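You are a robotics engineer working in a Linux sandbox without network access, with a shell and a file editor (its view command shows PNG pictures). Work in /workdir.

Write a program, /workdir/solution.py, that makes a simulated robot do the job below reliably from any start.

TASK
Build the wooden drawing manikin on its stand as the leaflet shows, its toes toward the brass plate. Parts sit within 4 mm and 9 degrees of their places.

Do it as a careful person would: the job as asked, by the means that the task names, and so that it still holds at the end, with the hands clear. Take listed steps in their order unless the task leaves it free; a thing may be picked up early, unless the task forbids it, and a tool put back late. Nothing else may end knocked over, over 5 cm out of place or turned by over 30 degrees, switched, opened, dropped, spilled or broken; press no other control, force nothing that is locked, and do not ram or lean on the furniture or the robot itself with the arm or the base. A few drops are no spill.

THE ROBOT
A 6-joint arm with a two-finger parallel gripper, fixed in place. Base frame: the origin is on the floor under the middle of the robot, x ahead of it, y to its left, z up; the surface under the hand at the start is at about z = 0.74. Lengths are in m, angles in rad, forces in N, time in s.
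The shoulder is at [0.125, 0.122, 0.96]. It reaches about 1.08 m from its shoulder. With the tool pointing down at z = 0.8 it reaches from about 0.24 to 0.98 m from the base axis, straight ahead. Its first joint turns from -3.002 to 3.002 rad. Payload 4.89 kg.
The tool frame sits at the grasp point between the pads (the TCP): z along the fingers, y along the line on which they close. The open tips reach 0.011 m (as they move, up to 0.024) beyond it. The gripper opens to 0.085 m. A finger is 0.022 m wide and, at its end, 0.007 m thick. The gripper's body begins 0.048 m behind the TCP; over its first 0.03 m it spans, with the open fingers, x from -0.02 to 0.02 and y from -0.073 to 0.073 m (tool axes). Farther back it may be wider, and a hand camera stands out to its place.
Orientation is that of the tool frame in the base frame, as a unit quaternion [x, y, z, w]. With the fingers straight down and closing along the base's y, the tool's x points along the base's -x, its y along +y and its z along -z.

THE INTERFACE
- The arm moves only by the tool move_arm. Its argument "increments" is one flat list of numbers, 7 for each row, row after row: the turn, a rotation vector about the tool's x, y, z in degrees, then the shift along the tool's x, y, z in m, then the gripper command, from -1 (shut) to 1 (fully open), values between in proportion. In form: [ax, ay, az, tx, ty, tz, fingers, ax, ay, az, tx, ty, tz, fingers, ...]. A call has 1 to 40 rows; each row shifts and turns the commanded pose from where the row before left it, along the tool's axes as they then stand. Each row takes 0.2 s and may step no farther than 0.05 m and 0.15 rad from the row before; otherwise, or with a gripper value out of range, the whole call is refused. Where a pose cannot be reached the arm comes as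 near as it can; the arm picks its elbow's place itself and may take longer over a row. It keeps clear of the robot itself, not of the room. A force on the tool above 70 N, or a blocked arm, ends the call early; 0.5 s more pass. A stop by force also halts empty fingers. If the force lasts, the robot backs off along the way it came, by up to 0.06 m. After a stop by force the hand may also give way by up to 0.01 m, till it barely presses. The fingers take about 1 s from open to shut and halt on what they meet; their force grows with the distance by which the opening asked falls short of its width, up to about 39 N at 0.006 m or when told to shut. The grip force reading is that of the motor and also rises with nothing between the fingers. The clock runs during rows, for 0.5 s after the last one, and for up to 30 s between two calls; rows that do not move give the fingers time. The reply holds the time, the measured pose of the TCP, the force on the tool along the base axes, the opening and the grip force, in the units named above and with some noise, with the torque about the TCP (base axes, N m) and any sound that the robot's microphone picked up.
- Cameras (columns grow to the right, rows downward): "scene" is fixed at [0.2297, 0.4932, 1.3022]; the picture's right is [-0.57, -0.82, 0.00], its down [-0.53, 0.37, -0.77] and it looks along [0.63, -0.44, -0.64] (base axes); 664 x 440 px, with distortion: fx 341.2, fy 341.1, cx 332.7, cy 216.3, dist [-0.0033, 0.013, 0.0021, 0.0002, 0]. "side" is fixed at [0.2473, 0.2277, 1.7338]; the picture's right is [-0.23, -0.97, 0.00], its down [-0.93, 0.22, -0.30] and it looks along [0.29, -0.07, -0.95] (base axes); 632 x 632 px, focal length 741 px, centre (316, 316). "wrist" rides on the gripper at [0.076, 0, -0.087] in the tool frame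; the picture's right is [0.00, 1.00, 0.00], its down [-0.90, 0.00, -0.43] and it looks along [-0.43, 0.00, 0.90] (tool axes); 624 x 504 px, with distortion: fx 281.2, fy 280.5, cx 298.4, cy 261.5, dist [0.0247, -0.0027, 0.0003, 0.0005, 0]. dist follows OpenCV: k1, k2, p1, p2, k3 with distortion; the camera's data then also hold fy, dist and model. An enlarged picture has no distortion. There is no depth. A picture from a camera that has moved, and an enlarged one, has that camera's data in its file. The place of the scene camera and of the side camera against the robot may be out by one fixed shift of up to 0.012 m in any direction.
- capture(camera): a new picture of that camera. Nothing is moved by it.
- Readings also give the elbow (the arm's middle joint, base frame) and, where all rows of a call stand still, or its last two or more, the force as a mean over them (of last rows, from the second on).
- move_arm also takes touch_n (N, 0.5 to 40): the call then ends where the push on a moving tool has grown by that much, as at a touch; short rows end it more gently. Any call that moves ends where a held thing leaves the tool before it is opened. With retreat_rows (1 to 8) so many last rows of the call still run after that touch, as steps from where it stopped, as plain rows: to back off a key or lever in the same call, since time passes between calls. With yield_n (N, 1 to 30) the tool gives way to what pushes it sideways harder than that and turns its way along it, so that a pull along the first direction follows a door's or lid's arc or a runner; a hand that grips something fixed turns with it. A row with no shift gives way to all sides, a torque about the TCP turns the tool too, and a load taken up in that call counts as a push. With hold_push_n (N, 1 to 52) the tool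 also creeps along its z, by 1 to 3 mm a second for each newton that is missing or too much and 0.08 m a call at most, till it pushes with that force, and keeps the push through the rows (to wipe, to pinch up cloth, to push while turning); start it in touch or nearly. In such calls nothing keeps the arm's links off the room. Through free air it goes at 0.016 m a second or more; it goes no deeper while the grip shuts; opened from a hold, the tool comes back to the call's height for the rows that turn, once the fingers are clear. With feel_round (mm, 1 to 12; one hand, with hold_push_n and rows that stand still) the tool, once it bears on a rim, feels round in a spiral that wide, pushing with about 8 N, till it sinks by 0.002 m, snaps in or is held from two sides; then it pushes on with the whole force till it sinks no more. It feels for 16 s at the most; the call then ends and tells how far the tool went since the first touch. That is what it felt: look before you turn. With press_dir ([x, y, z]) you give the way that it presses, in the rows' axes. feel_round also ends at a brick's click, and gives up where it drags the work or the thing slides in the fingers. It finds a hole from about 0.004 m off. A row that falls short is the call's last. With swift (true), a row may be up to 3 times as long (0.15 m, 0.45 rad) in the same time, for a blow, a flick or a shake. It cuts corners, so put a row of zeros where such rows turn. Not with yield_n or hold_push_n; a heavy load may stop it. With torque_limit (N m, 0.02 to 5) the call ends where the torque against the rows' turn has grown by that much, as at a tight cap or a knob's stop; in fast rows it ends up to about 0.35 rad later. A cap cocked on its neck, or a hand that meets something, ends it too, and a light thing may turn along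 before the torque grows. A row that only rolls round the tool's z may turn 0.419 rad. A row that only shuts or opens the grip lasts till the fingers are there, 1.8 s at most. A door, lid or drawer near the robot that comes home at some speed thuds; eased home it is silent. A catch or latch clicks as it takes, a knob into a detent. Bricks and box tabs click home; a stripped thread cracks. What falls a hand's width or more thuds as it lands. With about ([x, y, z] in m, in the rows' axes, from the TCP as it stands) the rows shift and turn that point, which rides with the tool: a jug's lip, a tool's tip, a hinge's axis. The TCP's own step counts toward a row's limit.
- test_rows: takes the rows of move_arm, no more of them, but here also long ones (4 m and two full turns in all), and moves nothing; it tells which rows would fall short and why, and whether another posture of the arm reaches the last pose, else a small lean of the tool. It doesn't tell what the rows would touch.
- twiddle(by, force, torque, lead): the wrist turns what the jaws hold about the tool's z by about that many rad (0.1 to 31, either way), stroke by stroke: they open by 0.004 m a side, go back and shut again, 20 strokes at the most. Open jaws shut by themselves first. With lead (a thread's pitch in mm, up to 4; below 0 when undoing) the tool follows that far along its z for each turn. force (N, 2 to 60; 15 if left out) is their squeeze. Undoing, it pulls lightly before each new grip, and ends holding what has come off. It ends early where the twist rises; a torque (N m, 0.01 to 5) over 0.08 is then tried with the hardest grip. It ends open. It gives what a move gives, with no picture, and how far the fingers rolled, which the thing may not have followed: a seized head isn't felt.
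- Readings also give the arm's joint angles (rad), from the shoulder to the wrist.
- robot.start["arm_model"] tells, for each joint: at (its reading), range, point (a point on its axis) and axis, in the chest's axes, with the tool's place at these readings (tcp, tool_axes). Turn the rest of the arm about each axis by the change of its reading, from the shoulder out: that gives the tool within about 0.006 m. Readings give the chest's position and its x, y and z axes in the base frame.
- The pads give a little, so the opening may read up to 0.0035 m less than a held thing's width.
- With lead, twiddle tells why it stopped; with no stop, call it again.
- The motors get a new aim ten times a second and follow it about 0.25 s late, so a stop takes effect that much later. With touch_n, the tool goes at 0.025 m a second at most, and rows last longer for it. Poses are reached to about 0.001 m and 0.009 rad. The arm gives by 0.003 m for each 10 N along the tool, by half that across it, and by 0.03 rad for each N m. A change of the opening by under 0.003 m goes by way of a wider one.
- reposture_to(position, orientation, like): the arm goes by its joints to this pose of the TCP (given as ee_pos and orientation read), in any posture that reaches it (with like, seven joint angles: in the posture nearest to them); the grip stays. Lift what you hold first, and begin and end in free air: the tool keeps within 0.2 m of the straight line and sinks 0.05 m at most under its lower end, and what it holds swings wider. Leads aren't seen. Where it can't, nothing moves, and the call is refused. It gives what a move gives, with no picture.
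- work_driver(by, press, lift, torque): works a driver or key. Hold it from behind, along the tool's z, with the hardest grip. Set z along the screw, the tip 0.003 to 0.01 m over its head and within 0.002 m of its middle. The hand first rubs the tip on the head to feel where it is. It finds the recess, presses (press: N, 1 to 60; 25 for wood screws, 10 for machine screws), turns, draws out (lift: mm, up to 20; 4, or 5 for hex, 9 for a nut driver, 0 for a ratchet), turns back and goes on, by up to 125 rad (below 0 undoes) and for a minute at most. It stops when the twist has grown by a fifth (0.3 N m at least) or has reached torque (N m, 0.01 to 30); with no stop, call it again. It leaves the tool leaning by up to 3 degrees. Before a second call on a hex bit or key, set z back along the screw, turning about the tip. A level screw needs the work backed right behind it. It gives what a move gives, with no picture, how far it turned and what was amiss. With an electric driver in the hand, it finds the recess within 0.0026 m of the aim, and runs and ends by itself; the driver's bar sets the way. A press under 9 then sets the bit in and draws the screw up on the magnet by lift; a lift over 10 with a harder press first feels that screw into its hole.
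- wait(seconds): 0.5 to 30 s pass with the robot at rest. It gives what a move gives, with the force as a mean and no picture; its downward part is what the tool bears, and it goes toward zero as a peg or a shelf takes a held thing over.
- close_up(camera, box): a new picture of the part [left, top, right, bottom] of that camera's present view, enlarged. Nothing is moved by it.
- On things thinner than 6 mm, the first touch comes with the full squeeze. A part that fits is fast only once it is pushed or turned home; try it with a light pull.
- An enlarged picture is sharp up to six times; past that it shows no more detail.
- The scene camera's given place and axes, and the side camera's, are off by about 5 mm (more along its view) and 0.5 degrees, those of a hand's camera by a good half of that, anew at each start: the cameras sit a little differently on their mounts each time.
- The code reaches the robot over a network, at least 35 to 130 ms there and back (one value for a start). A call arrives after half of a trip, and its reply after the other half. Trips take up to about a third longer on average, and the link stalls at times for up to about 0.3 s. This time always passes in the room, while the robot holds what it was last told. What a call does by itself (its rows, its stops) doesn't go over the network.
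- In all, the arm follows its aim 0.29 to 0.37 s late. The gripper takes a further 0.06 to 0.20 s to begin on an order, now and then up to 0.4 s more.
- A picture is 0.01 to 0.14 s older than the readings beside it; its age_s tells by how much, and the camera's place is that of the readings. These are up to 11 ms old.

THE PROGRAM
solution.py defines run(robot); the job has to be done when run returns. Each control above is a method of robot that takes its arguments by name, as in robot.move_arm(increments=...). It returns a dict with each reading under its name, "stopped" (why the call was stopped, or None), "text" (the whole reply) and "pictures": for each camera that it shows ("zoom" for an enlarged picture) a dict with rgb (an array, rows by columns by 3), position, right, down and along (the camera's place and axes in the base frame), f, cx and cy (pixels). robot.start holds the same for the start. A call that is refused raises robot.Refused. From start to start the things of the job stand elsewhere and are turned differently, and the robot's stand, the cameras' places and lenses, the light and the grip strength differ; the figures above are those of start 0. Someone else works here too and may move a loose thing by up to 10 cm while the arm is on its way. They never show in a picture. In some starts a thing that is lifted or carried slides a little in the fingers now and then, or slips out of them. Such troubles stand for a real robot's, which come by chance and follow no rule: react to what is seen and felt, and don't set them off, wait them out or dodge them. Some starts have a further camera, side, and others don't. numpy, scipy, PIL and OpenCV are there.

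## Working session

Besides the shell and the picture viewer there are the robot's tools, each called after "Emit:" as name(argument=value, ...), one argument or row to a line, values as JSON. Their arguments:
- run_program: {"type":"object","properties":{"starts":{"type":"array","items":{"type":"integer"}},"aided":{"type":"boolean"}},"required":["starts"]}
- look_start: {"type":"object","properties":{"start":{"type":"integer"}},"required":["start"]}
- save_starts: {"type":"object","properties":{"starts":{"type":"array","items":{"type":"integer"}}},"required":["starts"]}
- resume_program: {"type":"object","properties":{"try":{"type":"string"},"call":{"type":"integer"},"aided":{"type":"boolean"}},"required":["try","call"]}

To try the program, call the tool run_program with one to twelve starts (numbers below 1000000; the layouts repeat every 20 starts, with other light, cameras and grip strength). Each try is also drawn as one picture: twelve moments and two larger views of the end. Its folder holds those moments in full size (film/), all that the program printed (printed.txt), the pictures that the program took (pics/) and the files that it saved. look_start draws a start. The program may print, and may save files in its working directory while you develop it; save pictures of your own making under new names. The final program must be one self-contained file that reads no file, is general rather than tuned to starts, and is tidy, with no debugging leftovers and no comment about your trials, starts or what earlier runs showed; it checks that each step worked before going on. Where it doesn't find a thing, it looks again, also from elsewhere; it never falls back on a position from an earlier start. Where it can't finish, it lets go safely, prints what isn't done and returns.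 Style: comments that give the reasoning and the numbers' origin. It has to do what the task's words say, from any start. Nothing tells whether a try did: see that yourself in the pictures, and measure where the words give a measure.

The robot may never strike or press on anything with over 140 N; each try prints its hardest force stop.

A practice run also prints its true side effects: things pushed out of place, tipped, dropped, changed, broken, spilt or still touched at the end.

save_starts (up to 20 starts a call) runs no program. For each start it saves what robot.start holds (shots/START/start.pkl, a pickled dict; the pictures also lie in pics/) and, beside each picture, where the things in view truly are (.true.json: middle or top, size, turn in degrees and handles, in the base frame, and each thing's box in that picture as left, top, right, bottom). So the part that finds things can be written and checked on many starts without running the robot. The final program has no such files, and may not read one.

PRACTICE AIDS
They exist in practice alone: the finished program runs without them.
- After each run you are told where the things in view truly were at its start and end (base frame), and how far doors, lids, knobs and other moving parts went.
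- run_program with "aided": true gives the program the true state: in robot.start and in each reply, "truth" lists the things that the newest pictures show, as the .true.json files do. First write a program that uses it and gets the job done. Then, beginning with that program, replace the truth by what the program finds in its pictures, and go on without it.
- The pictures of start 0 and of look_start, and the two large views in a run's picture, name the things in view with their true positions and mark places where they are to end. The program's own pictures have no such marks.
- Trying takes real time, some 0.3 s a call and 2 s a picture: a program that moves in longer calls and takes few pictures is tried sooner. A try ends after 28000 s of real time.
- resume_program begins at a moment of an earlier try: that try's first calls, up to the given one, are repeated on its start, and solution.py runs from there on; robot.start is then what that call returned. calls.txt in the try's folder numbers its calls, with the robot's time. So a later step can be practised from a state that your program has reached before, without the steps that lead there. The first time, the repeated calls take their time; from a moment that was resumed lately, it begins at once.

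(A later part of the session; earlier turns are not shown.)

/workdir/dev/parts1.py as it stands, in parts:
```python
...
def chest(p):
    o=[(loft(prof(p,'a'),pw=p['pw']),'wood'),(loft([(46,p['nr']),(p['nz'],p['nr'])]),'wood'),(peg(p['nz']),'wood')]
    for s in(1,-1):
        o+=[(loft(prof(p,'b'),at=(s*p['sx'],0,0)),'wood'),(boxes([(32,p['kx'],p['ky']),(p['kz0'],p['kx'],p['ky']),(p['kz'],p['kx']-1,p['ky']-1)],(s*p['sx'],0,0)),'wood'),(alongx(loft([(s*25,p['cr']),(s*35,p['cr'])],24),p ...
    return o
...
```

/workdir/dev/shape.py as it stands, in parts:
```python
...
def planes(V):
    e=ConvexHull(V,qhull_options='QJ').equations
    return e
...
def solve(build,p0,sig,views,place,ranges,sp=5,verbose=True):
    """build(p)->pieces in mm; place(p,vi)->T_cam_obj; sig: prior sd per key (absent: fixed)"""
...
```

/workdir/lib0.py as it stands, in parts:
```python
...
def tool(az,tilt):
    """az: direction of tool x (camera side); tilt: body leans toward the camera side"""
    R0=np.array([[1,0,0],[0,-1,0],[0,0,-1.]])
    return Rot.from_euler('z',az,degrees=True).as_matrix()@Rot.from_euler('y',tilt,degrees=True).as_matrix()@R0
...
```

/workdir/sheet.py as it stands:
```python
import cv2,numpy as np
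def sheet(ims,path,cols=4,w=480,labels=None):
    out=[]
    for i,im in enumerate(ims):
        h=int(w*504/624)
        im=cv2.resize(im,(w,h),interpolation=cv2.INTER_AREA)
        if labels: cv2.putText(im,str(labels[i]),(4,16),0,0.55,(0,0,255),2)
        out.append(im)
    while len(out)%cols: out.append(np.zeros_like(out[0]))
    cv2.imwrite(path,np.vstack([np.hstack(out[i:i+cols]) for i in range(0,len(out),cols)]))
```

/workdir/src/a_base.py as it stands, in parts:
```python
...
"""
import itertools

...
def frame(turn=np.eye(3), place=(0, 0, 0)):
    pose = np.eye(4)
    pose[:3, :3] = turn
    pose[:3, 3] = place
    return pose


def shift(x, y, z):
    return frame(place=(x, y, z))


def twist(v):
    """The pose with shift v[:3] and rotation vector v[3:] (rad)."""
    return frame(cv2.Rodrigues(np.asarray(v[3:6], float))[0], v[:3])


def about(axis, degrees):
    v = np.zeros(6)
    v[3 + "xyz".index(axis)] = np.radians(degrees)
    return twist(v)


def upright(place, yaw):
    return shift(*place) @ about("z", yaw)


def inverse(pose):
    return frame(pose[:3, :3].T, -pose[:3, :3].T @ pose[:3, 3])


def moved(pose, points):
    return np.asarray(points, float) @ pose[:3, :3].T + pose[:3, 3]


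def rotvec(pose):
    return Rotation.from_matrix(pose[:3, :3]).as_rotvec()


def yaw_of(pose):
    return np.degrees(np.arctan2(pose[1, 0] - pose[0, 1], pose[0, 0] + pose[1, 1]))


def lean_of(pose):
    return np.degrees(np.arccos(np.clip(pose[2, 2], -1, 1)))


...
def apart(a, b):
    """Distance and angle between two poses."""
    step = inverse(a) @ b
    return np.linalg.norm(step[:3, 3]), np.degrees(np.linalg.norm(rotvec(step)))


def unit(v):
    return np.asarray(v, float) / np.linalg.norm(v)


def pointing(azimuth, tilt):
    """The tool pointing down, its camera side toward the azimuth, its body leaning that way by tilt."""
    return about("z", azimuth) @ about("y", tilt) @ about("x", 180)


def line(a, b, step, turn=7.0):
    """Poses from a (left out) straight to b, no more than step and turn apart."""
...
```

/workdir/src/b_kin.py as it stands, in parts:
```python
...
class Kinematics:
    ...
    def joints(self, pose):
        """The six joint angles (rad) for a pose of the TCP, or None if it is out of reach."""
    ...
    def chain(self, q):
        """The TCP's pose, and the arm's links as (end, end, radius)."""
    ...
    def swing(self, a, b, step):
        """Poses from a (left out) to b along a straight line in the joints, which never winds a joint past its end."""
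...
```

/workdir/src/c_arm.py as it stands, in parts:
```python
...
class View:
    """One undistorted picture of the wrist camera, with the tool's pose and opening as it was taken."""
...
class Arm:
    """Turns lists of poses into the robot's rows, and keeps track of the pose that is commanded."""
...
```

View /workdir/pics/a.png

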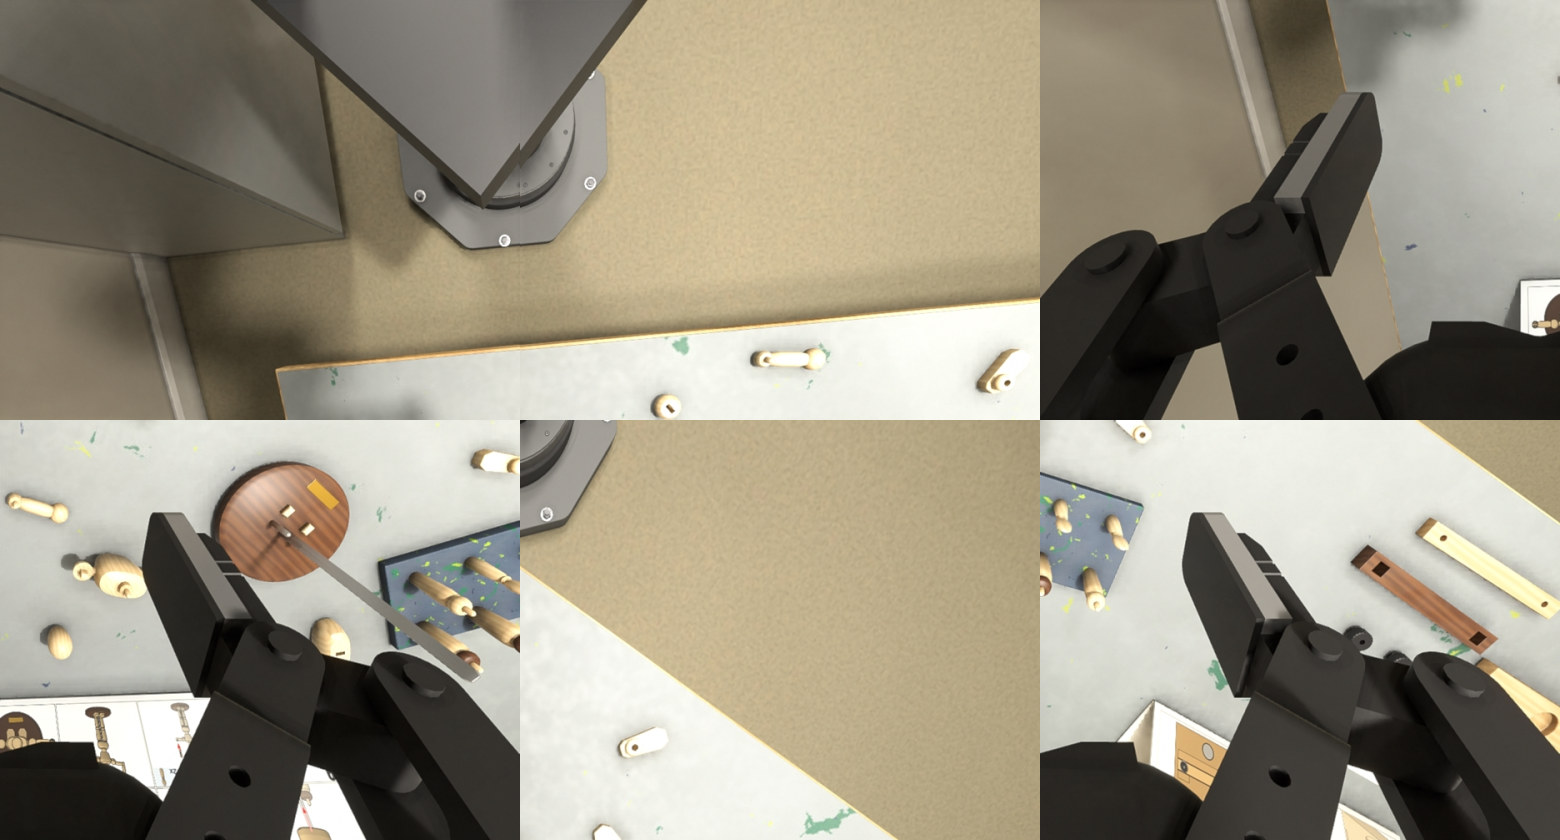

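```bash
cd /workdir; cat > src/d_shapes.py <<'E'
# ---------------------------------------------------------------- the shapes of the kit
# The sizes were measured from enlarged pictures, to about 0.1 mm. A part's origin is the mouth of its
# socket, its z is up as it sits in the manikin, its x runs from shoulder to shoulder, the toes point to -y.

class Piece:
    """A convex piece of a thing. Edges are looked for only between pieces of different colour."""

    def __init__(self, points, colour):
        self.points, self.colour = np.asarray(points, float), colour
        self.hull = ConvexHull(self.points)
        _, distinct = np.unique(np.round(self.hull.equations, 4), axis=0, return_index=True)
        self.planes = self.hull.equations[distinct]
        self.middle = (self.points.min(0) + self.points.max(0)) / 2
        self.radius = np.linalg.norm(self.points - self.middle, axis=1).max()

    def entry(self, origin, rays):
        """How far along each ray it is entered; infinite for a miss."""
        slope = rays @ self.planes[:, :3].T
        reach = -(self.planes[:, :3] @ origin + self.planes[:, 3]) / np.where(slope == 0, 1e-12, slope)
        enter = np.where(slope < 0, reach, -np.inf).max(1)
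        leave = np.where(slope >= 0, reach, np.inf).min(1)
        return np.where((enter < leave) & (enter > 0), enter, np.inf)

    def skin(self, spacing):
        """Points all over its surface, about spacing apart."""
        points = []
        for corners in self.points[self.hull.simplices]:
            count = int(np.ceil(1.5 * np.linalg.norm(corners - np.roll(corners, 1, 0), axis=1).max() / spacing))
            i, j = np.triu_indices(count + 1)
            points.append(np.c_[i, j - i, count - j] / count @ corners)
        points = np.vstack([self.points] + points)
        return points[np.unique(np.floor(points / spacing), axis=0, return_index=True)[1]]


class Shape:
    def __init__(self, pieces, spacing=2.5):
        self.pieces = pieces
        self.corners = np.vstack([piece.points for piece in pieces])
        self.cloud = np.vstack([piece.skin(spacing) for piece in pieces])
        self.low, self.high = self.corners.min(0), self.corners.max(0)
        self.middle, self.radius = (self.low + self.high) / 2, np.linalg.norm(self.high - self.low) / 2
        volumes = [piece.hull.volume for piece in pieces]
        self.mass_centre = np.average([piece.points.mean(0) for piece in pieces], axis=0, weights=volumes)


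def turned(rings, colour="wood", at=np.eye(4), sides=32, squareness=2.0):
    """A piece through rings (z, radius) or (z, half width, half depth)."""
    angle = np.arange(sides) * 2 * np.pi / sides
    c, s = np.cos(angle), np.sin(angle)
    scale = (abs(c) ** squareness + abs(s) ** squareness) ** (-1 / squareness)
    points = [np.c_[ring[1] * c * scale, ring[-1] * s * scale, np.full(sides, ring[0])] for ring in rings]
    return Piece(moved(at, np.vstack(points)), colour)


def block(rings, colour="wood", at=np.eye(4)):
    """A piece through rectangles (z, half width, half depth)."""
    return Piece(moved(at, [(i * x, j * y, z) for z, x, y in rings for i in (1, -1) for j in (1, -1)]), colour)


def peg(z, x=0):
    return turned([(z - 1, 3), (z + 8.2, 3), (z + 10, 1.6)], at=shift(x, 0, 0), sides=16)


def slot(z):
    return block([(z - 0.1, 2.25, 5.25), (z + 0.02, 2.25, 5.25)], "hole")


def sideways(z):
    return shift(0, 0, z) @ about("y", 90)


def stand_shape():
    pieces = [turned([(0, 70), (16, 70), (20, 65)], "dark", shift(0, -6, 0), sides=48),
              block([(20, 19.7, 5.7), (20.6, 19.7, 5.7)], "brass", shift(0, -56, 0)),
              block([(20, 2, 5), (229, 2, 5), (233, 0.6, 3)], "steel")]
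    for x in (-16, 16):
        pieces += [block([(20, 4, 6), (24, 4, 6), (26, 3.3, 5.3)], at=shift(x, -19, 0)),
                   turned([(20, 3), (48, 3), (50, 1.6)], "steel", shift(x, 0, 0), sides=16)]
    return Shape(pieces, 3.0)


def chest_shape():
    pieces = [turned([(0, 18.9, 12.1), (13.9, 24.2, 14.2), (33.1, 28.7, 16.65), (39.2, 28.8, 16.95),
                      (46.2, 25.3, 15)], squareness=2.6),
              turned([(46, 6.7), (57.15, 6.7)]), peg(57.15)]
    for side in (-1, 1):
        pieces += [turned([(23.3, 4.3), (26, 8.4), (29.7, 10.36), (34.07, 10.96)], at=shift(42 * side, 0, 0)),
                   block([(32, 4, 2.77), (42.6, 4, 2.77), (44.1, 3, 1.77)], at=shift(42 * side, 0, 0)),
                   turned([(25 * side, 4.5), (35 * side, 4.5)], at=sideways(29.2), sides=16)]
    return Shape(pieces)


SOLE = [(4.8, 11.8), (8.8, 6.9), (10.8, -27.1), (5.75, -34.9)]
SHAPES = {
    "stand": stand_shape(),
    "foot": Shape([Piece([(side * x, y, z) for x, y in SOLE for side in (1, -1) for z in (0, 11.7)], "wood"),
                   turned([(11, 6), (13.5, 8), (16.4, 8.5), (18.9, 8.06), (20, 7.05)]),
                   turned([(19.9, 3.2), (20.02, 3.2)], "hole", sides=16)]),
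    "shin": Shape([turned([(0, 7.3), (3, 7.5), (33.4, 9.7), (44.3, 9.2), (46.1, 7.1)]),
                   turned([(46, 6.3), (49, 8.76), (52.5, 9.83), (56.1, 9.15), (58, 7.6)]), peg(58)]),
    "thigh": Shape([turned([(0, 9.27), (3.2, 9.98), (38.1, 12.36), (46.2, 11.25), (48.3, 8.7)]),
                    turned([(48.2, 7.5), (51.35, 10.08), (54.4, 11.02), (58.3, 10), (60, 8.14)], "dark"), peg(60)]),
    "pelvis": Shape([turned([(0, 28.1, 14.7), (2.8, 28.7, 16.06), (11.2, 28.95, 16.1), (24, 25.2, 14),
                             (28, 19.7, 10.9)], squareness=2.6), slot(28)]),
    "waist ball": Shape([turned([(0, 9.6), (3.7, 12.1), (9, 13.2), (14, 12.15), (18, 9.5)]), slot(18)]),
    "chest": chest_shape(),
    "head": Shape([turned([(0, 7.17), (4.5, 10.26), (12.4, 12.8), (21.85, 14.3), (30, 13.45), (36, 10.54),
                           (39.2, 6), (40, 2.5)])]),
    "upper arm": Shape([turned([(0, 10.5), (2.7, 10.96), (8.2, 10.4), (11.95, 8.4), (13.7, 6.35), (15.66, 1.64)]),
                        turned([(8, 5.8), (16, 7.5), (36, 7.5), (47, 5.64)], at=sideways(7.62), sides=24),
                        turned([(0, 5.1), (3.1, 7.5), (8.4, 8.33), (14.57, 6.6)], at=shift(52, 0, 0)),
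                        peg(14.57, 52)]),
    "forearm": Shape([turned([(0, 6.9), (2, 7.06), (13.9, 7.43), (33.8, 5.83), (35.9, 3.93)]),
                      turned([(35.8, 3.3), (38.3, 5.25), (40.8, 3.65)]),
                      turned([(40.8, 4.2, 2.8), (45.7, 7.8, 3.7), (52.7, 8.5, 3.7), (60.9, 7, 2.9), (65, 3, 1.06)],
                             sides=24)]),
    "rack": Shape([block([(0, 90, 60), (12, 90, 60)], "blue")], 4.0),
    "leaflet": Shape([block([(0, 210, 96.5), (265, 210, 1)], "paper")], 12.0),
}


class Thing:
    """A shape at a pose in the base frame."""

    def __init__(self, kind, pose):
        self.kind, self.shape, self.pose = kind, SHAPES[kind], pose

    @property
    def middle(self):
        return moved(self.pose, self.shape.middle)


def fingertip(gap):
    """How far the tips reach beyond the TCP: the fingers swing on links 57.5 mm long, from 11 mm when open."""
    return np.sqrt(57.5 ** 2 - (gap / 2 - 5.5) ** 2) - 33


def hand_boxes(gap):
    """The hand as boxes (low corner, high corner) in the tool frame, for its half at y > 0."""
    tip, pad = fingertip(gap), gap / 2
    return np.array([[(-11, pad, tip - 38), (11, pad + 7.5, tip)],                  # pad
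                     [(-11, pad + 5, tip - 38), (11, pad + 13, tip - 8)],           # back of the finger
                     [(-14, pad + 1, tip - 55), (14, pad + 31, tip - 36)],          # knuckle
                     [(-20, pad / 2 + 3, -70), (20, pad + 16, tip - 48)],           # inner link
                     [(-14, pad, -95), (14, 56 + 0.4 * pad, tip - 55)],             # outer link
                     [(-20, -1, -95), (20, 40, -48)],                               # palm
                     [(-38, -1, -175), (38, 42, -78)],                              # body
                     [(-56, -1, -128), (-30, 20, -78)],                             # box on its back
                     [(30, -1, -140), (102, 20, -80)]])                             # camera and bracket


def finger_pieces(gap):
    """What of the hand its own camera can see, a little oversize."""
    pieces = []
    for low, high in hand_boxes(gap)[:6] + np.array([[-1], [1]]):
        corners = np.array(list(itertools.product(*zip(low, high))))
        pieces += [Piece(corners * [1, side, 1], "hand") for side in (1, -1)]
    return pieces

E
cat > src/e_fit.py <<'E'
# ---------------------------------------------------------------- fitting shapes to pictures

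def first_hit(pieces, origin, rays):
    """Which of the (piece, pose) each ray meets first; -1 for none."""
    nearest, which = np.full(len(rays), np.inf), np.full(len(rays), -1)
    rays = rays / np.linalg.norm(rays, axis=1, keepdims=True)
    for index, (piece, pose) in enumerate(pieces):
        offset = moved(pose, piece.middle) - origin
        near = np.flatnonzero(offset @ offset - (rays @ offset) ** 2 < piece.radius ** 2)
        if len(near):
            reach = piece.entry(moved(inverse(pose), origin), rays[near] @ pose[:3, :3])
            closer = reach < nearest[near]
            nearest[near[closer]], which[near[closer]] = reach[closer], index
    return which


def posed(things):
    return [(piece, thing.pose) for thing in things for piece in thing.shape.pieces]


def outline(view, camera, own, others, spacing):
    """Points on the visible edges of the pieces in own: in the base frame, in the picture, and their normals."""
    found = []
    for index, (piece, pose) in enumerate(own):
        points = moved(inverse(camera) @ pose, piece.points)
        if points[:, 2].min() < 15:
            continue
        pixels = view.pixels(points)
        ring = cv2.convexHull(pixels.astype(np.float32), returnPoints=False)[:, 0]
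        sides = np.roll(pixels[ring], -1, 0) - pixels[ring]
        lengths = np.linalg.norm(sides, axis=1)
        ends = np.cumsum(lengths)
        along = np.arange(spacing / 2, ends[-1], spacing)
        side = np.searchsorted(ends, along)
        share = (1 - (ends[side] - along) / lengths[side])[:, None]
        a, b = points[ring[side]], points[np.roll(ring, -1)[side]]
        share = share / b[:, 2:] / ((1 - share) / a[:, 2:] + share / b[:, 2:])   # perspective
        spots = a + share * (b - a)
        at = view.pixels(spots)
        normals = sides[side, ::-1] * [1, -1] / lengths[side, None]
        normals *= np.sign(((at - pixels[ring].mean(0)) * normals).sum(1))[:, None]
        inside = np.all((at > 4) & (at < view.size - 5), axis=1)
        found.append((spots[inside], at[inside], normals[inside], np.full(inside.sum(), index)))
    if not found:
        return np.zeros((0, 3)), np.zeros((0, 2)), np.zeros((0, 2))
    spots, at, normals, index = map(np.concatenate, zip(*found))
    pieces = own + others + [(piece, view.tool) for piece in finger_pieces(round(view.gap))]
    probes = np.vstack([at - 1.5 * normals, at + 2.5 * normals])
    within, beyond = np.split(first_hit(pieces, camera[:3, 3], view.rays(probes) @ camera[:3, :3].T), 2)
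    colours = np.array([piece.colour for piece, _ in pieces] + ["none"])
    seen = (within == index) & (colours[beyond] != colours[index]) & (colours[beyond] != "hand")
    return moved(camera, spots[seen]), at[seen], normals[seen]


def edges_across(view, at, normals, reach):
    """The four clearest edges within reach pixels along each normal: their offsets, and their strengths (0 to 1)."""
    blur = max(0.8, reach / 10)
    picture = cv2.GaussianBlur(view.rgb.astype(np.float32), (0, 0), blur)
    step = 0.6 * blur
    offsets = np.arange(-int(reach / step) - 3, int(reach / step) + 4) * step
    colour = 0
    for aside in (-1.5, 0, 1.5):   # three lines side by side quieten the grain of wood and sensor
        scan = (at + aside * blur * normals[:, ::-1] * [1, -1])[:, None] + offsets[:, None] * normals[:, None]
        colour = colour + cv2.remap(picture, scan.astype(np.float32), None, cv2.INTER_LINEAR,
                                    borderMode=cv2.BORDER_REPLICATE) / 3
    # A step of plain colour places an edge without bias; a step of hue tells it from a shadow's.
    slope = np.linalg.norm(colour[:, 2:] - colour[:, :-2], axis=2)
    log = np.log(colour + 15)
    tone = np.stack([0.4 * log.mean(2), log[..., 0] - log[..., 2], log[..., 0] - log[..., 1]], 2)
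    change = np.linalg.norm(tone[:, 4:] - tone[:, :-4], axis=2)
    before, here, after = slope[:, :-2], slope[:, 1:-1], slope[:, 2:]
    change = np.where((here > before) & (here >= after), change, 0)
    place = offsets[2:-2] + step * np.clip((before - after) / 2 / np.minimum(before - 2 * here + after, -1e-6), -1, 1)
    best = np.argsort(-change, axis=1)[:, :4]
    change = np.take_along_axis(change, best, 1)
    strength = change ** 2 / (change ** 2 + 0.05 ** 2) * change / np.maximum(change[:, :1], 1e-6)
    return np.take_along_axis(place, best, 1), strength


class Fit:
    """Moves a rigid group of things, and if asked the camera's mount, till their edges lie on those in the views.

    freedom is how far the group may be off (x, y, z in mm, then turns about them in degrees), in the axes and
    about the origin of pivot; doubt is how far its edges may be off, in mm. The outcome: change (to be put before
    the things' poses), mount, and match, the share of the expected edge that is found in its place.
    """

    def __init__(self, things, others, views, mount, pivot, freedom, doubt, mount_freedom=(0, 0)):
        self.things, self.others, self.views = things, posed(others), views
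        self.pivot, self.given_mount = pivot, mount
        # Each view may be off sideways by 0.15 mm (the readings' rounding), its edges by 0.4 px (glare, blur).
        self.scale = np.r_[freedom[:3], np.radians(freedom[3:]), [mount_freedom[0]] * 3,
                           [np.radians(mount_freedom[1])] * 3, [0.15, 0.15, 0.4] * len(views)]
        self.state = np.zeros(len(self.scale))
        while True:
            self.round(doubt)
            if doubt < 0.3:
                break
            doubt /= 2

    @property
    def change(self):
        return self.pivot @ twist((self.state * self.scale)[:6]) @ inverse(self.pivot)

    @property
    def mount(self):
        return self.given_mount @ twist((self.state * self.scale)[6:12])

    def measure(self, number, doubt):
        """For one view: the edges near the outline, and how the outline moves with the state."""
        view, values = self.views[number], self.state * self.scale
        column = 12 + 3 * number
        camera = view.tool @ self.mount @ shift(*values[column:column + 2], 0)
        own = [(piece, self.change @ pose) for piece, pose in posed(self.things)]
        spots, at, normals = outline(view, camera, own, self.others, 5)
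        if len(at) < 5:
            return None
        local = moved(inverse(camera), spots)
        zoom = view.f / local[:, 2]
        pull = zoom[:, None] * np.c_[normals, -(normals * local[:, :2]).sum(1) / local[:, 2]]
        pivot = self.change @ self.pivot
        turned_pull = pull @ camera[:3, :3].T @ self.pivot[:3, :3]
        slope = np.zeros((len(at), len(values)))
        slope[:, :6] = np.c_[turned_pull, np.cross((spots - pivot[:3, 3]) @ self.pivot[:3, :3], turned_pull)]
        slope[:, 6:12] = -np.c_[pull, np.cross(local, pull)]
        slope[:, column:column + 3] = np.c_[-pull[:, :2], np.ones(len(at))]
        reach = max(3.0, 1.6 * doubt * np.median(zoom))
        offsets, strength = edges_across(view, at + values[column + 2] * normals, normals, reach)
        # The shapes are good to 0.1 mm, an edge to 0.5 px; no view counts for more than 40 independent points.
        noise = np.hypot(0.5, 0.1 * zoom)
        return slope * self.scale, offsets, strength, np.full(len(at), reach), noise, \
            np.full(len(at), min(1, 40 / len(at)))

    def round(self, doubt):
        measured = [m for m in (self.measure(number, doubt) for number in range(len(self.views))) if m]
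        self.match, self.points = 0.0, 0
        if not measured:
            return
        slope, offsets, strength, reach, noise, share = map(np.concatenate, zip(*measured))
        step = np.zeros(len(self.state))
        for narrowing in (0.6, 0.6, 0.45, 0.45, 0.3, 0.3, 0.2, 0.2):
            # Each point is drawn to its edges by how near and how clear they are; one with none has no say.
            width = np.maximum(narrowing * reach, noise)
            miss = offsets - (slope @ step)[:, None]
            draw = strength * np.exp(-0.5 * (miss / width[:, None]) ** 2)
            total = draw.sum(1) + 1e-9
            weight = share * total / (total + 0.15) / np.maximum(noise, width / 2) ** 2
            normal = slope.T @ (slope * weight[:, None]) + np.eye(len(step))
            step = np.linalg.solve(normal, slope.T @ (weight * (draw * offsets).sum(1) / total) - self.state)
        self.state = self.state + step
        self.spread = np.sqrt(np.diag(np.linalg.inv(normal))) * self.scale
        miss = np.abs(offsets - (slope @ step)[:, None])
        self.match = np.average(((miss < 2 * noise[:, None]) & (strength > 0.2)).any(1), weights=share)
        self.points = len(slope)

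E
sed -i 's/^import itertools/import functools\nimport itertools/' src/a_base.py
sed -i 's/^def finger_pieces/@functools.cache\ndef finger_pieces/' src/d_shapes.py
cat > dev/env.py <<'E'
import glob,pickle,time,sys
sys.path.insert(0,'/workdir')
for f in sorted(glob.glob('/workdir/src/[a-y]_*.py')): exec(compile(open(f).read(),f,'exec'))
from sheet import sheet
np.set_printoptions(precision=2,suppress=True,linewidth=170)
def overlay(view,mount,things,others=(),scale=1):
    im=view.rgb[...,::-1].copy()
    if scale!=1: im=cv2.resize(im,None,fx=scale,fy=scale,interpolation=cv2.INTER_CUBIC)
    at=outline(view,view.tool@mount,posed(things),posed(others),4)[1]
    for u in (at+.5)*scale-.5: cv2.circle(im,(int(round(u[0])),int(round(u[1]))),1,(255,0,0),-1)
    return im
E
cat > dev/t_fit.py <<'E'
exec(open('/workdir/dev/env.py').read())
L=pickle.load(open('/workdir/runs/004_start0/log.pkl','rb'))
def V(i):
    T=L[i][2].copy(); T[:3,3]*=1000; return View(L[i][1],T,85)
st=pickle.load(open('/workdir/shots/0/start.pkl','rb'))
class R: start=st
m0=Arm(R).mount
print([(i,l[0]) for i,l in enumerate(L[:36])])
for k,s in SHAPES.items(): print(k,len(s.cloud),sum(len(p.planes) for p in s.pieces),end='; ')
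stand=Thing('stand',upright((497,170,740),-88)@shift(0,6,0))
rng=np.random.default_rng(0)
for sel in [range(0,36),range(0,36,6),range(1,36,6),range(2,36,7)]:
    s=Thing('stand',stand.pose@shift(*rng.normal(0,3,2),0)@about('z',rng.normal(0,3)))
    t=time.time(); f=Fit([s],[],[V(i) for i in sel],m0,s.pose,(5,5,2,0,0,5),8,(4,.4))
    P=f.change@s.pose; d=inverse(m0)@f.mount
    print(round(time.time()-t,1),P[:3,3],round(yaw_of(P),2),d[:3,3],np.degrees(rotvec(d)),round(f.match,2),f.spread[[0,1,2,6,7,8]])
    if len(sel)==36: M=f.mount
ims=[]
for kind,idx,x,y,z,a in [('foot',[36,47,48],431-11.5*np.sin(np.radians(51)),43+11.5*np.cos(np.radians(51)),740,51),('shin',[44,63],551,360,752,0),('thigh',[45,64],618,341,752,0),('forearm',[46,65,66],584,476,752,-106),('head',[41,57,58],551,-2,740,0),('waist ball',[39,53,54],625,-61,740,112),('pelvis',[38,51,52],523,-206,740,-27),('chest',[40,55,56],616,99,740,-75),('upper arm',[42,59,60],490-25*np.cos(np.radians(-86)),-69-25*np.sin(np.radians(-86)),740,-86)]:
    print(kind,round(x,1),round(y,1),a)
    for sel in [idx,idx]+[[i] for i in idx]:
        s=Thing(kind,upright((x,y,z),a)@shift(*rng.normal(0,1.5,2),0)@about('z',rng.normal(0,4)))
        t=time.time(); f=Fit([s],[],[V(i) for i in sel],M,s.pose,(3,3,0.1,0,0,6),4)
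        s.pose=f.change@s.pose; print('   ',len(sel),round(time.time()-t,2),s.pose[:3,3],round(yaw_of(s.pose),2),round(f.match,2))
    ims.append(overlay(V(idx[-1]),M,[s]))
sheet(ims,'/workdir/pics/a.png',5,330)
E
python3 dev/t_fit.py
```

```text
[(0, 'wide'), (1, 'stand'), (2, 'pins'), (3, 'rodtop'), (4, 'wide'), (5, 'stand'), (6, 'pins'), (7, 'rodtop'), (8, 'wide'), (9, 'stand'), (10, 'pins'), (11, 'rodtop'), (12, 'wide'), (13, 'stand'), (14, 'pins'), (15, 'rodtop'), (16, 'wide'), (17, 'stand'), (18, 'pins'), (19, 'rodtop'), (20, 'wide'), (21, 'stand'), (22, 'pins'), (23, 'rodtop'), (24, 'wide'), (25, 'stand'), (26, 'pins'), (27, 'rodtop'), (28, 'wide'), (29, 'stand'), (30, 'pins'), (31, 'rodtop'), (32, 'wide'), (33, 'stand'), (34, 'pins'), (35, 'rodtop')]
stand 5294 202; foot 683 158; shin 828 262; thigh 1117 294; pelvis 1180 264; waist ball 425 136; chest 2506 578; head 724 226; upper arm 879 368; forearm 557 390; rack 3492 6; leaflet 2868 6; 5.8 [502.75 170.01 740.22] -88.06 [-1.19 -1.25  1.51] [ 0.03  0.09 -0.18] 0.92 [0.03 0.03 0.12 0.08 0.16 0.11]
0.8 [502.78 170.05 740.3 ] -88.12 [-0.89 -0.84  1.56] [ 0.09  0.05 -0.13] 0.94 [0.08 0.08 0.26 0.21 0.35 0.27]
0.7 [502.73 170.04 740.42] -87.94 [-1.28 -1.09  1.29] [ 0.05  0.11 -0.22] 0.97 [0.09 0.08 0.3  0.19 0.47 0.29]
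0.7 [502.84 169.95 741.  ] -88.19 [-0.69  0.12  1.06] [ 0.17  0.01 -0.05] 0.92 [0.1  0.09 0.4  0.31 0.58 0.42]
foot 422.1 50.2 51
    3 0.22 [422.01  50.17 740.  ] 51.04 0.92
    3 0.23 [422.01  50.17 740.  ] 51.06 0.92
    1 0.08 [421.78  50.06 739.99] 51.18 0.99
    1 0.08 [422.27  50.14 740.01] 50.47 0.96
    1 0.08 [424.46  48.52 739.98] 51.09 0.62
shin 551 360 0
    2 0.17 [551.2  360.12 752.  ] 2.23 0.94
    2 0.15 [551.2  360.12 752.  ] 0.99 0.94
    1 0.08 [551.23 360.18 752.  ] 2.38 0.89
    1 0.09 [551.12 360.08 752.  ] 6.82 0.98
thigh 618 341 0
    2 0.16 [618.43 340.91 752.02] 7.83 0.94
    2 0.16 [618.42 340.93 752.02] -1.0 0.94
    1 0.09 [618.41 340.87 752.  ] 8.46 1.0
    1 0.1 [618.11 341.3  752.05] 1.8 0.88
forearm 584 476 -106
    3 0.22 [584.89 475.53 751.97] -105.77 0.96
    3 0.22 [584.89 475.53 751.97] -105.76 0.97
    1 0.05 [585.1  475.66 752.  ] -105.53 0.98
    1 0.09 [584.35 475.32 752.02] -104.9 0.96
    1 0.08 [584.85 475.71 752.  ] -105.91 0.98
head 551 -2 0
    3 0.2 [551.34  -1.89 740.04] 2.43 0.98
    3 0.22 [551.34  -1.89 740.04] 2.6 0.98
    1 0.07 [550.88  -1.66 740.  ] 6.89 0.96
    1 0.05 [551.2   -2.22 740.  ] 1.49 0.99
    1 0.05 [551.88  -1.3  740.01] 5.19 0.99
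waist ball 625 -61 112
    3 0.21 [624.76 -61.05 739.98] 111.99 0.98
    3 0.2 [624.76 -61.05 739.98] 112.13 0.98
    1 0.07 [624.66 -60.69 740.02] 112.1 0.99
    1 0.07 [624.51 -61.77 740.  ] 111.87 0.99
    1 0.07 [624.86 -61.24 740.02] 112.35 0.98
pelvis 523 -206 -27
    3 0.24 [ 522.68 -206.02  739.98] -27.5 0.94
    3 0.23 [ 522.68 -206.02  739.98] -27.49 0.94
    1 0.08 [ 522.41 -206.15  740.  ] -27.5 1.0
    1 0.07 [ 523.05 -205.93  740.01] -26.98 0.9
    1 0.07 [ 522.25 -205.59  740.  ] -27.47 0.9
chest 616 99 -75
    3 0.33 [616.21  98.42 740.05] -75.53 0.93
    3 0.35 [616.21  98.42 740.05] -75.53 0.93
    1 0.13 [616.23  98.35 740.03] -75.56 0.99
    1 0.11 [616.22  98.45 740.01] -75.45 0.89
    1 0.1 [616.11  98.97 739.98] -75.21 0.93
upper arm 488.3 -44.1 -86
    3 0.26 [488.79 -44.45 740.02] -86.26 0.97
    3 0.21 [488.79 -44.45 740.02] -86.26 0.97
    1 0.09 [488.73 -44.32 740.  ] -86.3 0.99
    1 0.07 [488.63 -44.66 740.  ] -86.17 0.97
    1 0.07 [488.97 -44.1  740.01] -86.27 0.94
```

```bash
cd /workdir; cat > src/f_plan.py <<'E'
# ---------------------------------------------------------------- keeping clear of things

FAR = 30.0          # clearances are worked out only up to this
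CARRY_HEIGHT = 80   # on its way the hand stays this far over the table: over the tallest loose part, wherever it is


def box_distance(points, boxes):
    """The least distance from any of the points to any of the boxes (low corner, high corner)."""
    points = points[np.all((points > boxes[:, 0].min(0) - FAR) & (points < boxes[:, 1].max(0) + FAR), axis=1)]
    if not len(points):
        return FAR
    outside = np.maximum(np.maximum(boxes[:, :1] - points, points - boxes[:, 1:]), 0)
    return min(FAR, np.sqrt((outside ** 2).sum(2).min()))


def segment_distance(points, a, b):
    share = np.clip((points - a) @ (b - a) / ((b - a) @ (b - a)), 0, 1)
    return np.linalg.norm(points - a - share[..., None] * (b - a), axis=-1)


def lowest(pose, boxes):
    """The height of the lowest corner of boxes that ride on pose."""
    return pose[2, 3] + (boxes * pose[2, :3]).min(1).sum(1).min()


def hand_bottom(tool, gap):
    boxes = hand_boxes(gap)
    return lowest(tool, np.concatenate([boxes, boxes * [1, -1, 1]]))


class Load:
    """A part in the fingers: grip is its pose in the tool frame."""

    def __init__(self, thing, grip, gap):
        self.thing, self.grip, self.gap = thing, grip, gap
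        self.box = np.array([[thing.shape.low, thing.shape.high]])


class Room:
    """What is known to stand on the table, and ways for the arm between those things."""

    def __init__(self, kin):
        self.kin = kin
        self.table = 740.0   # as the robot's description gives it, till the stand has been measured
        self.things = []
        self.stand = None

    def clearance(self, tool, gap, load=None, but=None, going_up=False):
        """The room left round arm, hand and load; negative out of reach. With going_up, what is lower doesn't count."""
        q = self.kin.joints(tool)
        if q is None:
            return -1.0
        links, boxes, bottom = self.kin.chain(q)[1], hand_boxes(gap), hand_bottom(tool, gap)
        # The robot keeps hand and wrist about 200 mm from its own column, and would fall short of such a pose.
        column = moved(tool, [(0, 0, 0), (100, 0, -100), (0, 0, -self.kin.hand)]) - self.kin.chest[:3, 3]
        if np.hypot(column[:, 0], column[:, 1]).min() < 215 or bottom < self.table + 0.5:
            return -1.0
        least = FAR
        for thing in self.things:
            if thing is but or (load and thing is load.thing):
                continue
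            middle, reach = thing.middle, thing.shape.radius + FAR
            near_links = [link for link in links if segment_distance(middle, *link[:2]) < reach + link[2]]
            if not near_links and np.linalg.norm(middle - moved(tool, (0, 0, -60))) > reach + 135:
                continue
            cloud = moved(thing.pose, thing.shape.cloud)
            if going_up:
                cloud = cloud[cloud[:, 2] > bottom - 0.8]
            if not len(cloud):
                continue
            points = moved(inverse(tool), cloud)
            if load:
                least = min(least, box_distance(moved(inverse(load.grip), points), load.box))
            points[:, 1] = np.abs(points[:, 1])
            least = min(least, box_distance(points, boxes))
            for a, b, radius in near_links:
                least = min(least, segment_distance(cloud[::3], a, b).min() - radius - 10)
        return least

    def exits(self, pose, top, gap, load, step):
        """Clear ways from pose up to the height top: straight up, or first away from the stand."""
        start = self.clearance(pose, gap, load, going_up=True)
        ways = [[pose]]
        if self.stand is not None:
            away = (moved(pose, (0, 0, -80)) - self.stand.pose[:3, 3]) * [1, 1, 0]
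            if 10 < np.linalg.norm(away) < 130 and start < 20:
                ways.append([pose, shift(*unit(away) * 60) @ pose])
        for way in ways:
            raised = shift(0, 0, max(0, top - pose[2, 3])) @ way[-1]
            inward = unit((self.kin.chest[:3, 3] - pose[:3, 3]) * [1, 1, 0])
            # Far out, the arm gets higher only by drawing in.
            for drawn in (shift(*inward * distance) @ raised for distance in range(0, 200, 20)):
                if self.kin.joints(drawn) is not None:
                    legs = [line(a, b, step) for a, b in zip(way, way[1:] + [drawn]) if apart(a, b)[0] > 1]
                    if all(self.clearance(p, gap, load, going_up=True) > min(start - 1.5, 12)
                           for leg in legs for p in leg):
                        yield [pose] + [p for leg in legs for p in leg + [leg[-1]] * 2]
                    break

    def route(self, start, goal, gap, load=None):
        """The lowest clear way from start to goal, with a pause at each corner so that the lagging arm cuts none."""
        step = 25 if load else 35

        def passable(pose):
            bottom = min(hand_bottom(pose, gap), lowest(pose @ load.grip, load.box) if load else np.inf)
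            return bottom > self.table + CARRY_HEIGHT - 5 and self.clearance(pose, gap, load) > 18

        for top in np.arange(min(start[2, 3], goal[2, 3]), self.table + 560, 35):
            ups = [way for way in self.exits(start, top, gap, load, step) if passable(way[-1])]
            downs = [way for way in self.exits(goal, top, gap, load, step) if passable(way[-1])] if ups else []
            for up, down in itertools.product(ups, downs):
                across = self.kin.swing(up[-1], down[-1], step)
                if across and all(passable(pose) for pose in across):
                    return up[1:] + across + down[-2::-1]
        return None


# ---------------------------------------------------------------- choosing a grip

ANY = range(0, 180, 15)
# Where a part may be gripped: (the point between the pads, the headings of the closing line, a cost).
# Flat or long faces come first, as they turn a part square to the pads and keep it from tipping.
GRIP_SITES = {
    "foot": [((0, -11.5, 7), [90], 0), ((0, -18, 7), [0], 25)],
    "shin": [((0, 0, 43), ANY, 0)],
    "thigh": [((0, 0, 36), ANY, 0)],
    "pelvis": [((0, 0, 9), [90], 0), ((0, 0, 9), [0], 40)],
    "waist ball": [((0, 0, 9), ANY, 0)],
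    "chest": [((0, 0, 35), [90], 0), ((0, 0, 52), ANY, 90)],
    "head": [((0, 0, 22), ANY, 0)],
    "upper arm": [((26, 0, 7.6), [90], 0), ((0, 0, 6), [60, 75, 90, 105, 120], 30), ((25, 0, 7), [0], 70)],
    "forearm": [((0, 0, 17), [90], 0), ((0, 0, 17), [60, 75, 105, 120], 10), ((0, 0, 12), ANY, 40)],
}
TIP_CLEARANCE = 1.8   # of the fingertips over what a part stands on: the arm's 1 mm of error, and some to spare


class Grip:
    """A way to hold a part: tool is the TCP's pose in the part's frame."""

    def __init__(self, tool, width, cost):
        self.tool, self.width, self.cost = tool, width, cost


def grips(thing):
    """All the grips that suit a part as it lies, whatever stands around it."""
    shape, pose = thing.shape, thing.pose
    ground, up = moved(pose, shape.corners)[:, 2].min(), pose[2, :3]
    for site, headings, cost in GRIP_SITES[thing.kind]:
        for heading, side, pitch in itertools.product(headings, (0, 180), range(-180, 180, 10)):
            turn = pointing(heading + 90 + side, pitch)
            slant = lean_of(pose @ turn @ about("x", 180))
            if slant > 52 or abs(up @ turn[:3, 1]) > 0.2:
                continue
            across = (shape.cloud - site) @ turn[:3, :3]
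            span = across[np.hypot(across[:, 0], across[:, 2]) < 6, 1]
            width, middle = span.max() - span.min(), (span.max() + span.min()) / 2
            # The pads' middle is 5 mm beyond the TCP. Deep grips hold best, but the palm must clear the part.
            for depth in (6, 11, 16):
                tool = shift(*site) @ turn @ shift(0, middle, -depth)
                tool = shift(*up * max(0, ground + TIP_CLEARANCE - hand_bottom(pose @ tool, width - 2))) @ tool
                x, _, z = moved(inverse(tool), site)
                points = moved(inverse(tool), shape.cloud)
                points[:, 1] = np.abs(points[:, 1])
                boxes = hand_boxes(width + 2)
                if abs(x) < 9.5 and z < fingertip(width) - 2.5 and box_distance(points, boxes[:3]) > 0.2 \
                        and box_distance(points, boxes[3:]) > 4:
                    yield Grip(tool, width, cost + 0.4 * slant)
                    break


def crowding(clearance):
    """The cost of little room: 2 mm is the least that the arm's error allows, 12 mm is as good as free."""
    return 100 * np.exp(-clearance / 3.5) if clearance > 2 else np.inf

E
cat > dev/t_plan.py <<'E'
exec(open('/workdir/dev/env.py').read())
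for k in GRIP_SITES:
    t=time.time(); g=list(grips(Thing(k,upright((500,0,740),20)))); 
    print(k,len(g),round(time.time()-t,2),sorted(set((round(a.width,1),round(a.cost)) for a in g))[:12])
E
python3 dev/t_plan.py
```

```text
foot 40 0.06 [(np.float64(21.1), 25), (np.float64(21.1), 29), (np.float64(21.1), 33), (np.float64(21.1), 37), (np.float64(21.1), 41), (np.float64(21.1), 45), (np.float64(46.7), 0), (np.float64(46.7), 4), (np.float64(46.7), 8), (np.float64(46.7), 12), (np.float64(46.7), 16), (np.float64(46.7), 20)]
shin 264 0.42 [(np.float64(18.6), 0), (np.float64(18.6), 4), (np.float64(18.6), 8), (np.float64(18.6), 12), (np.float64(18.6), 16), (np.float64(18.6), 20), (np.float64(18.7), 0), (np.float64(18.7), 4), (np.float64(18.7), 8), (np.float64(18.7), 12), (np.float64(18.7), 16), (np.float64(18.7), 20)]
thigh 264 0.5 [(np.float64(24.4), 0), (np.float64(24.4), 4), (np.float64(24.4), 8), (np.float64(24.4), 12), (np.float64(24.4), 16), (np.float64(24.4), 20), (np.float64(24.6), 0), (np.float64(24.6), 4), (np.float64(24.6), 8), (np.float64(24.6), 12), (np.float64(24.6), 16), (np.float64(24.6), 20)]
pelvis 40 0.07 [(np.float64(32.2), 0), (np.float64(32.2), 4), (np.float64(32.2), 8), (np.float64(32.2), 12), (np.float64(32.2), 16), (np.float64(32.2), 20), (np.float64(57.9), 40), (np.float64(57.9), 44), (np.float64(57.9), 48), (np.float64(57.9), 52), (np.float64(57.9), 56), (np.float64(57.9), 60)]
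waist ball 240 0.36 [(np.float64(26.2), 0), (np.float64(26.2), 4), (np.float64(26.2), 8), (np.float64(26.2), 12), (np.float64(26.2), 16), (np.float64(26.2), 20), (np.float64(26.3), 0), (np.float64(26.3), 4), (np.float64(26.3), 8), (np.float64(26.3), 12), (np.float64(26.3), 16), (np.float64(26.3), 20)]
chest 66 1.23 [(np.float64(30.0), 90), (np.float64(30.0), 94), (np.float64(33.9), 0), (np.float64(33.9), 4), (np.float64(33.9), 8), (np.float64(33.9), 12), (np.float64(33.9), 16), (np.float64(33.9), 20), (np.float64(50.2), 90), (np.float64(50.2), 94), (np.float64(50.2), 98), (np.float64(50.2), 106)]
head 264 0.35 [(np.float64(28.5), 0), (np.float64(28.5), 4), (np.float64(28.5), 8), (np.float64(28.5), 12), (np.float64(28.5), 16), (np.float64(28.5), 20), (np.float64(28.6), 0), (np.float64(28.6), 4), (np.float64(28.6), 8), (np.float64(28.6), 12), (np.float64(28.6), 16), (np.float64(28.6), 20)]
upper arm 80 0.24 [(np.float64(15.0), 0), (np.float64(15.0), 4), (np.float64(15.0), 8), (np.float64(15.0), 12), (np.float64(15.0), 16), (np.float64(15.0), 20), (np.float64(21.5), 30), (np.float64(21.5), 34), (np.float64(21.5), 42), (np.float64(21.5), 46), (np.float64(21.9), 30), (np.float64(21.9), 34)]
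forearm 148 1.0 [(np.float64(14.7), 8), (np.float64(14.7), 12), (np.float64(14.7), 16), (np.float64(14.7), 20), (np.float64(14.7), 26), (np.float64(14.7), 30), (np.float64(14.7), 52), (np.float64(14.7), 56), (np.float64(14.7), 60), (np.float64(14.8), 26), (np.float64(14.8), 30), (np.float64(14.8), 56)]
```

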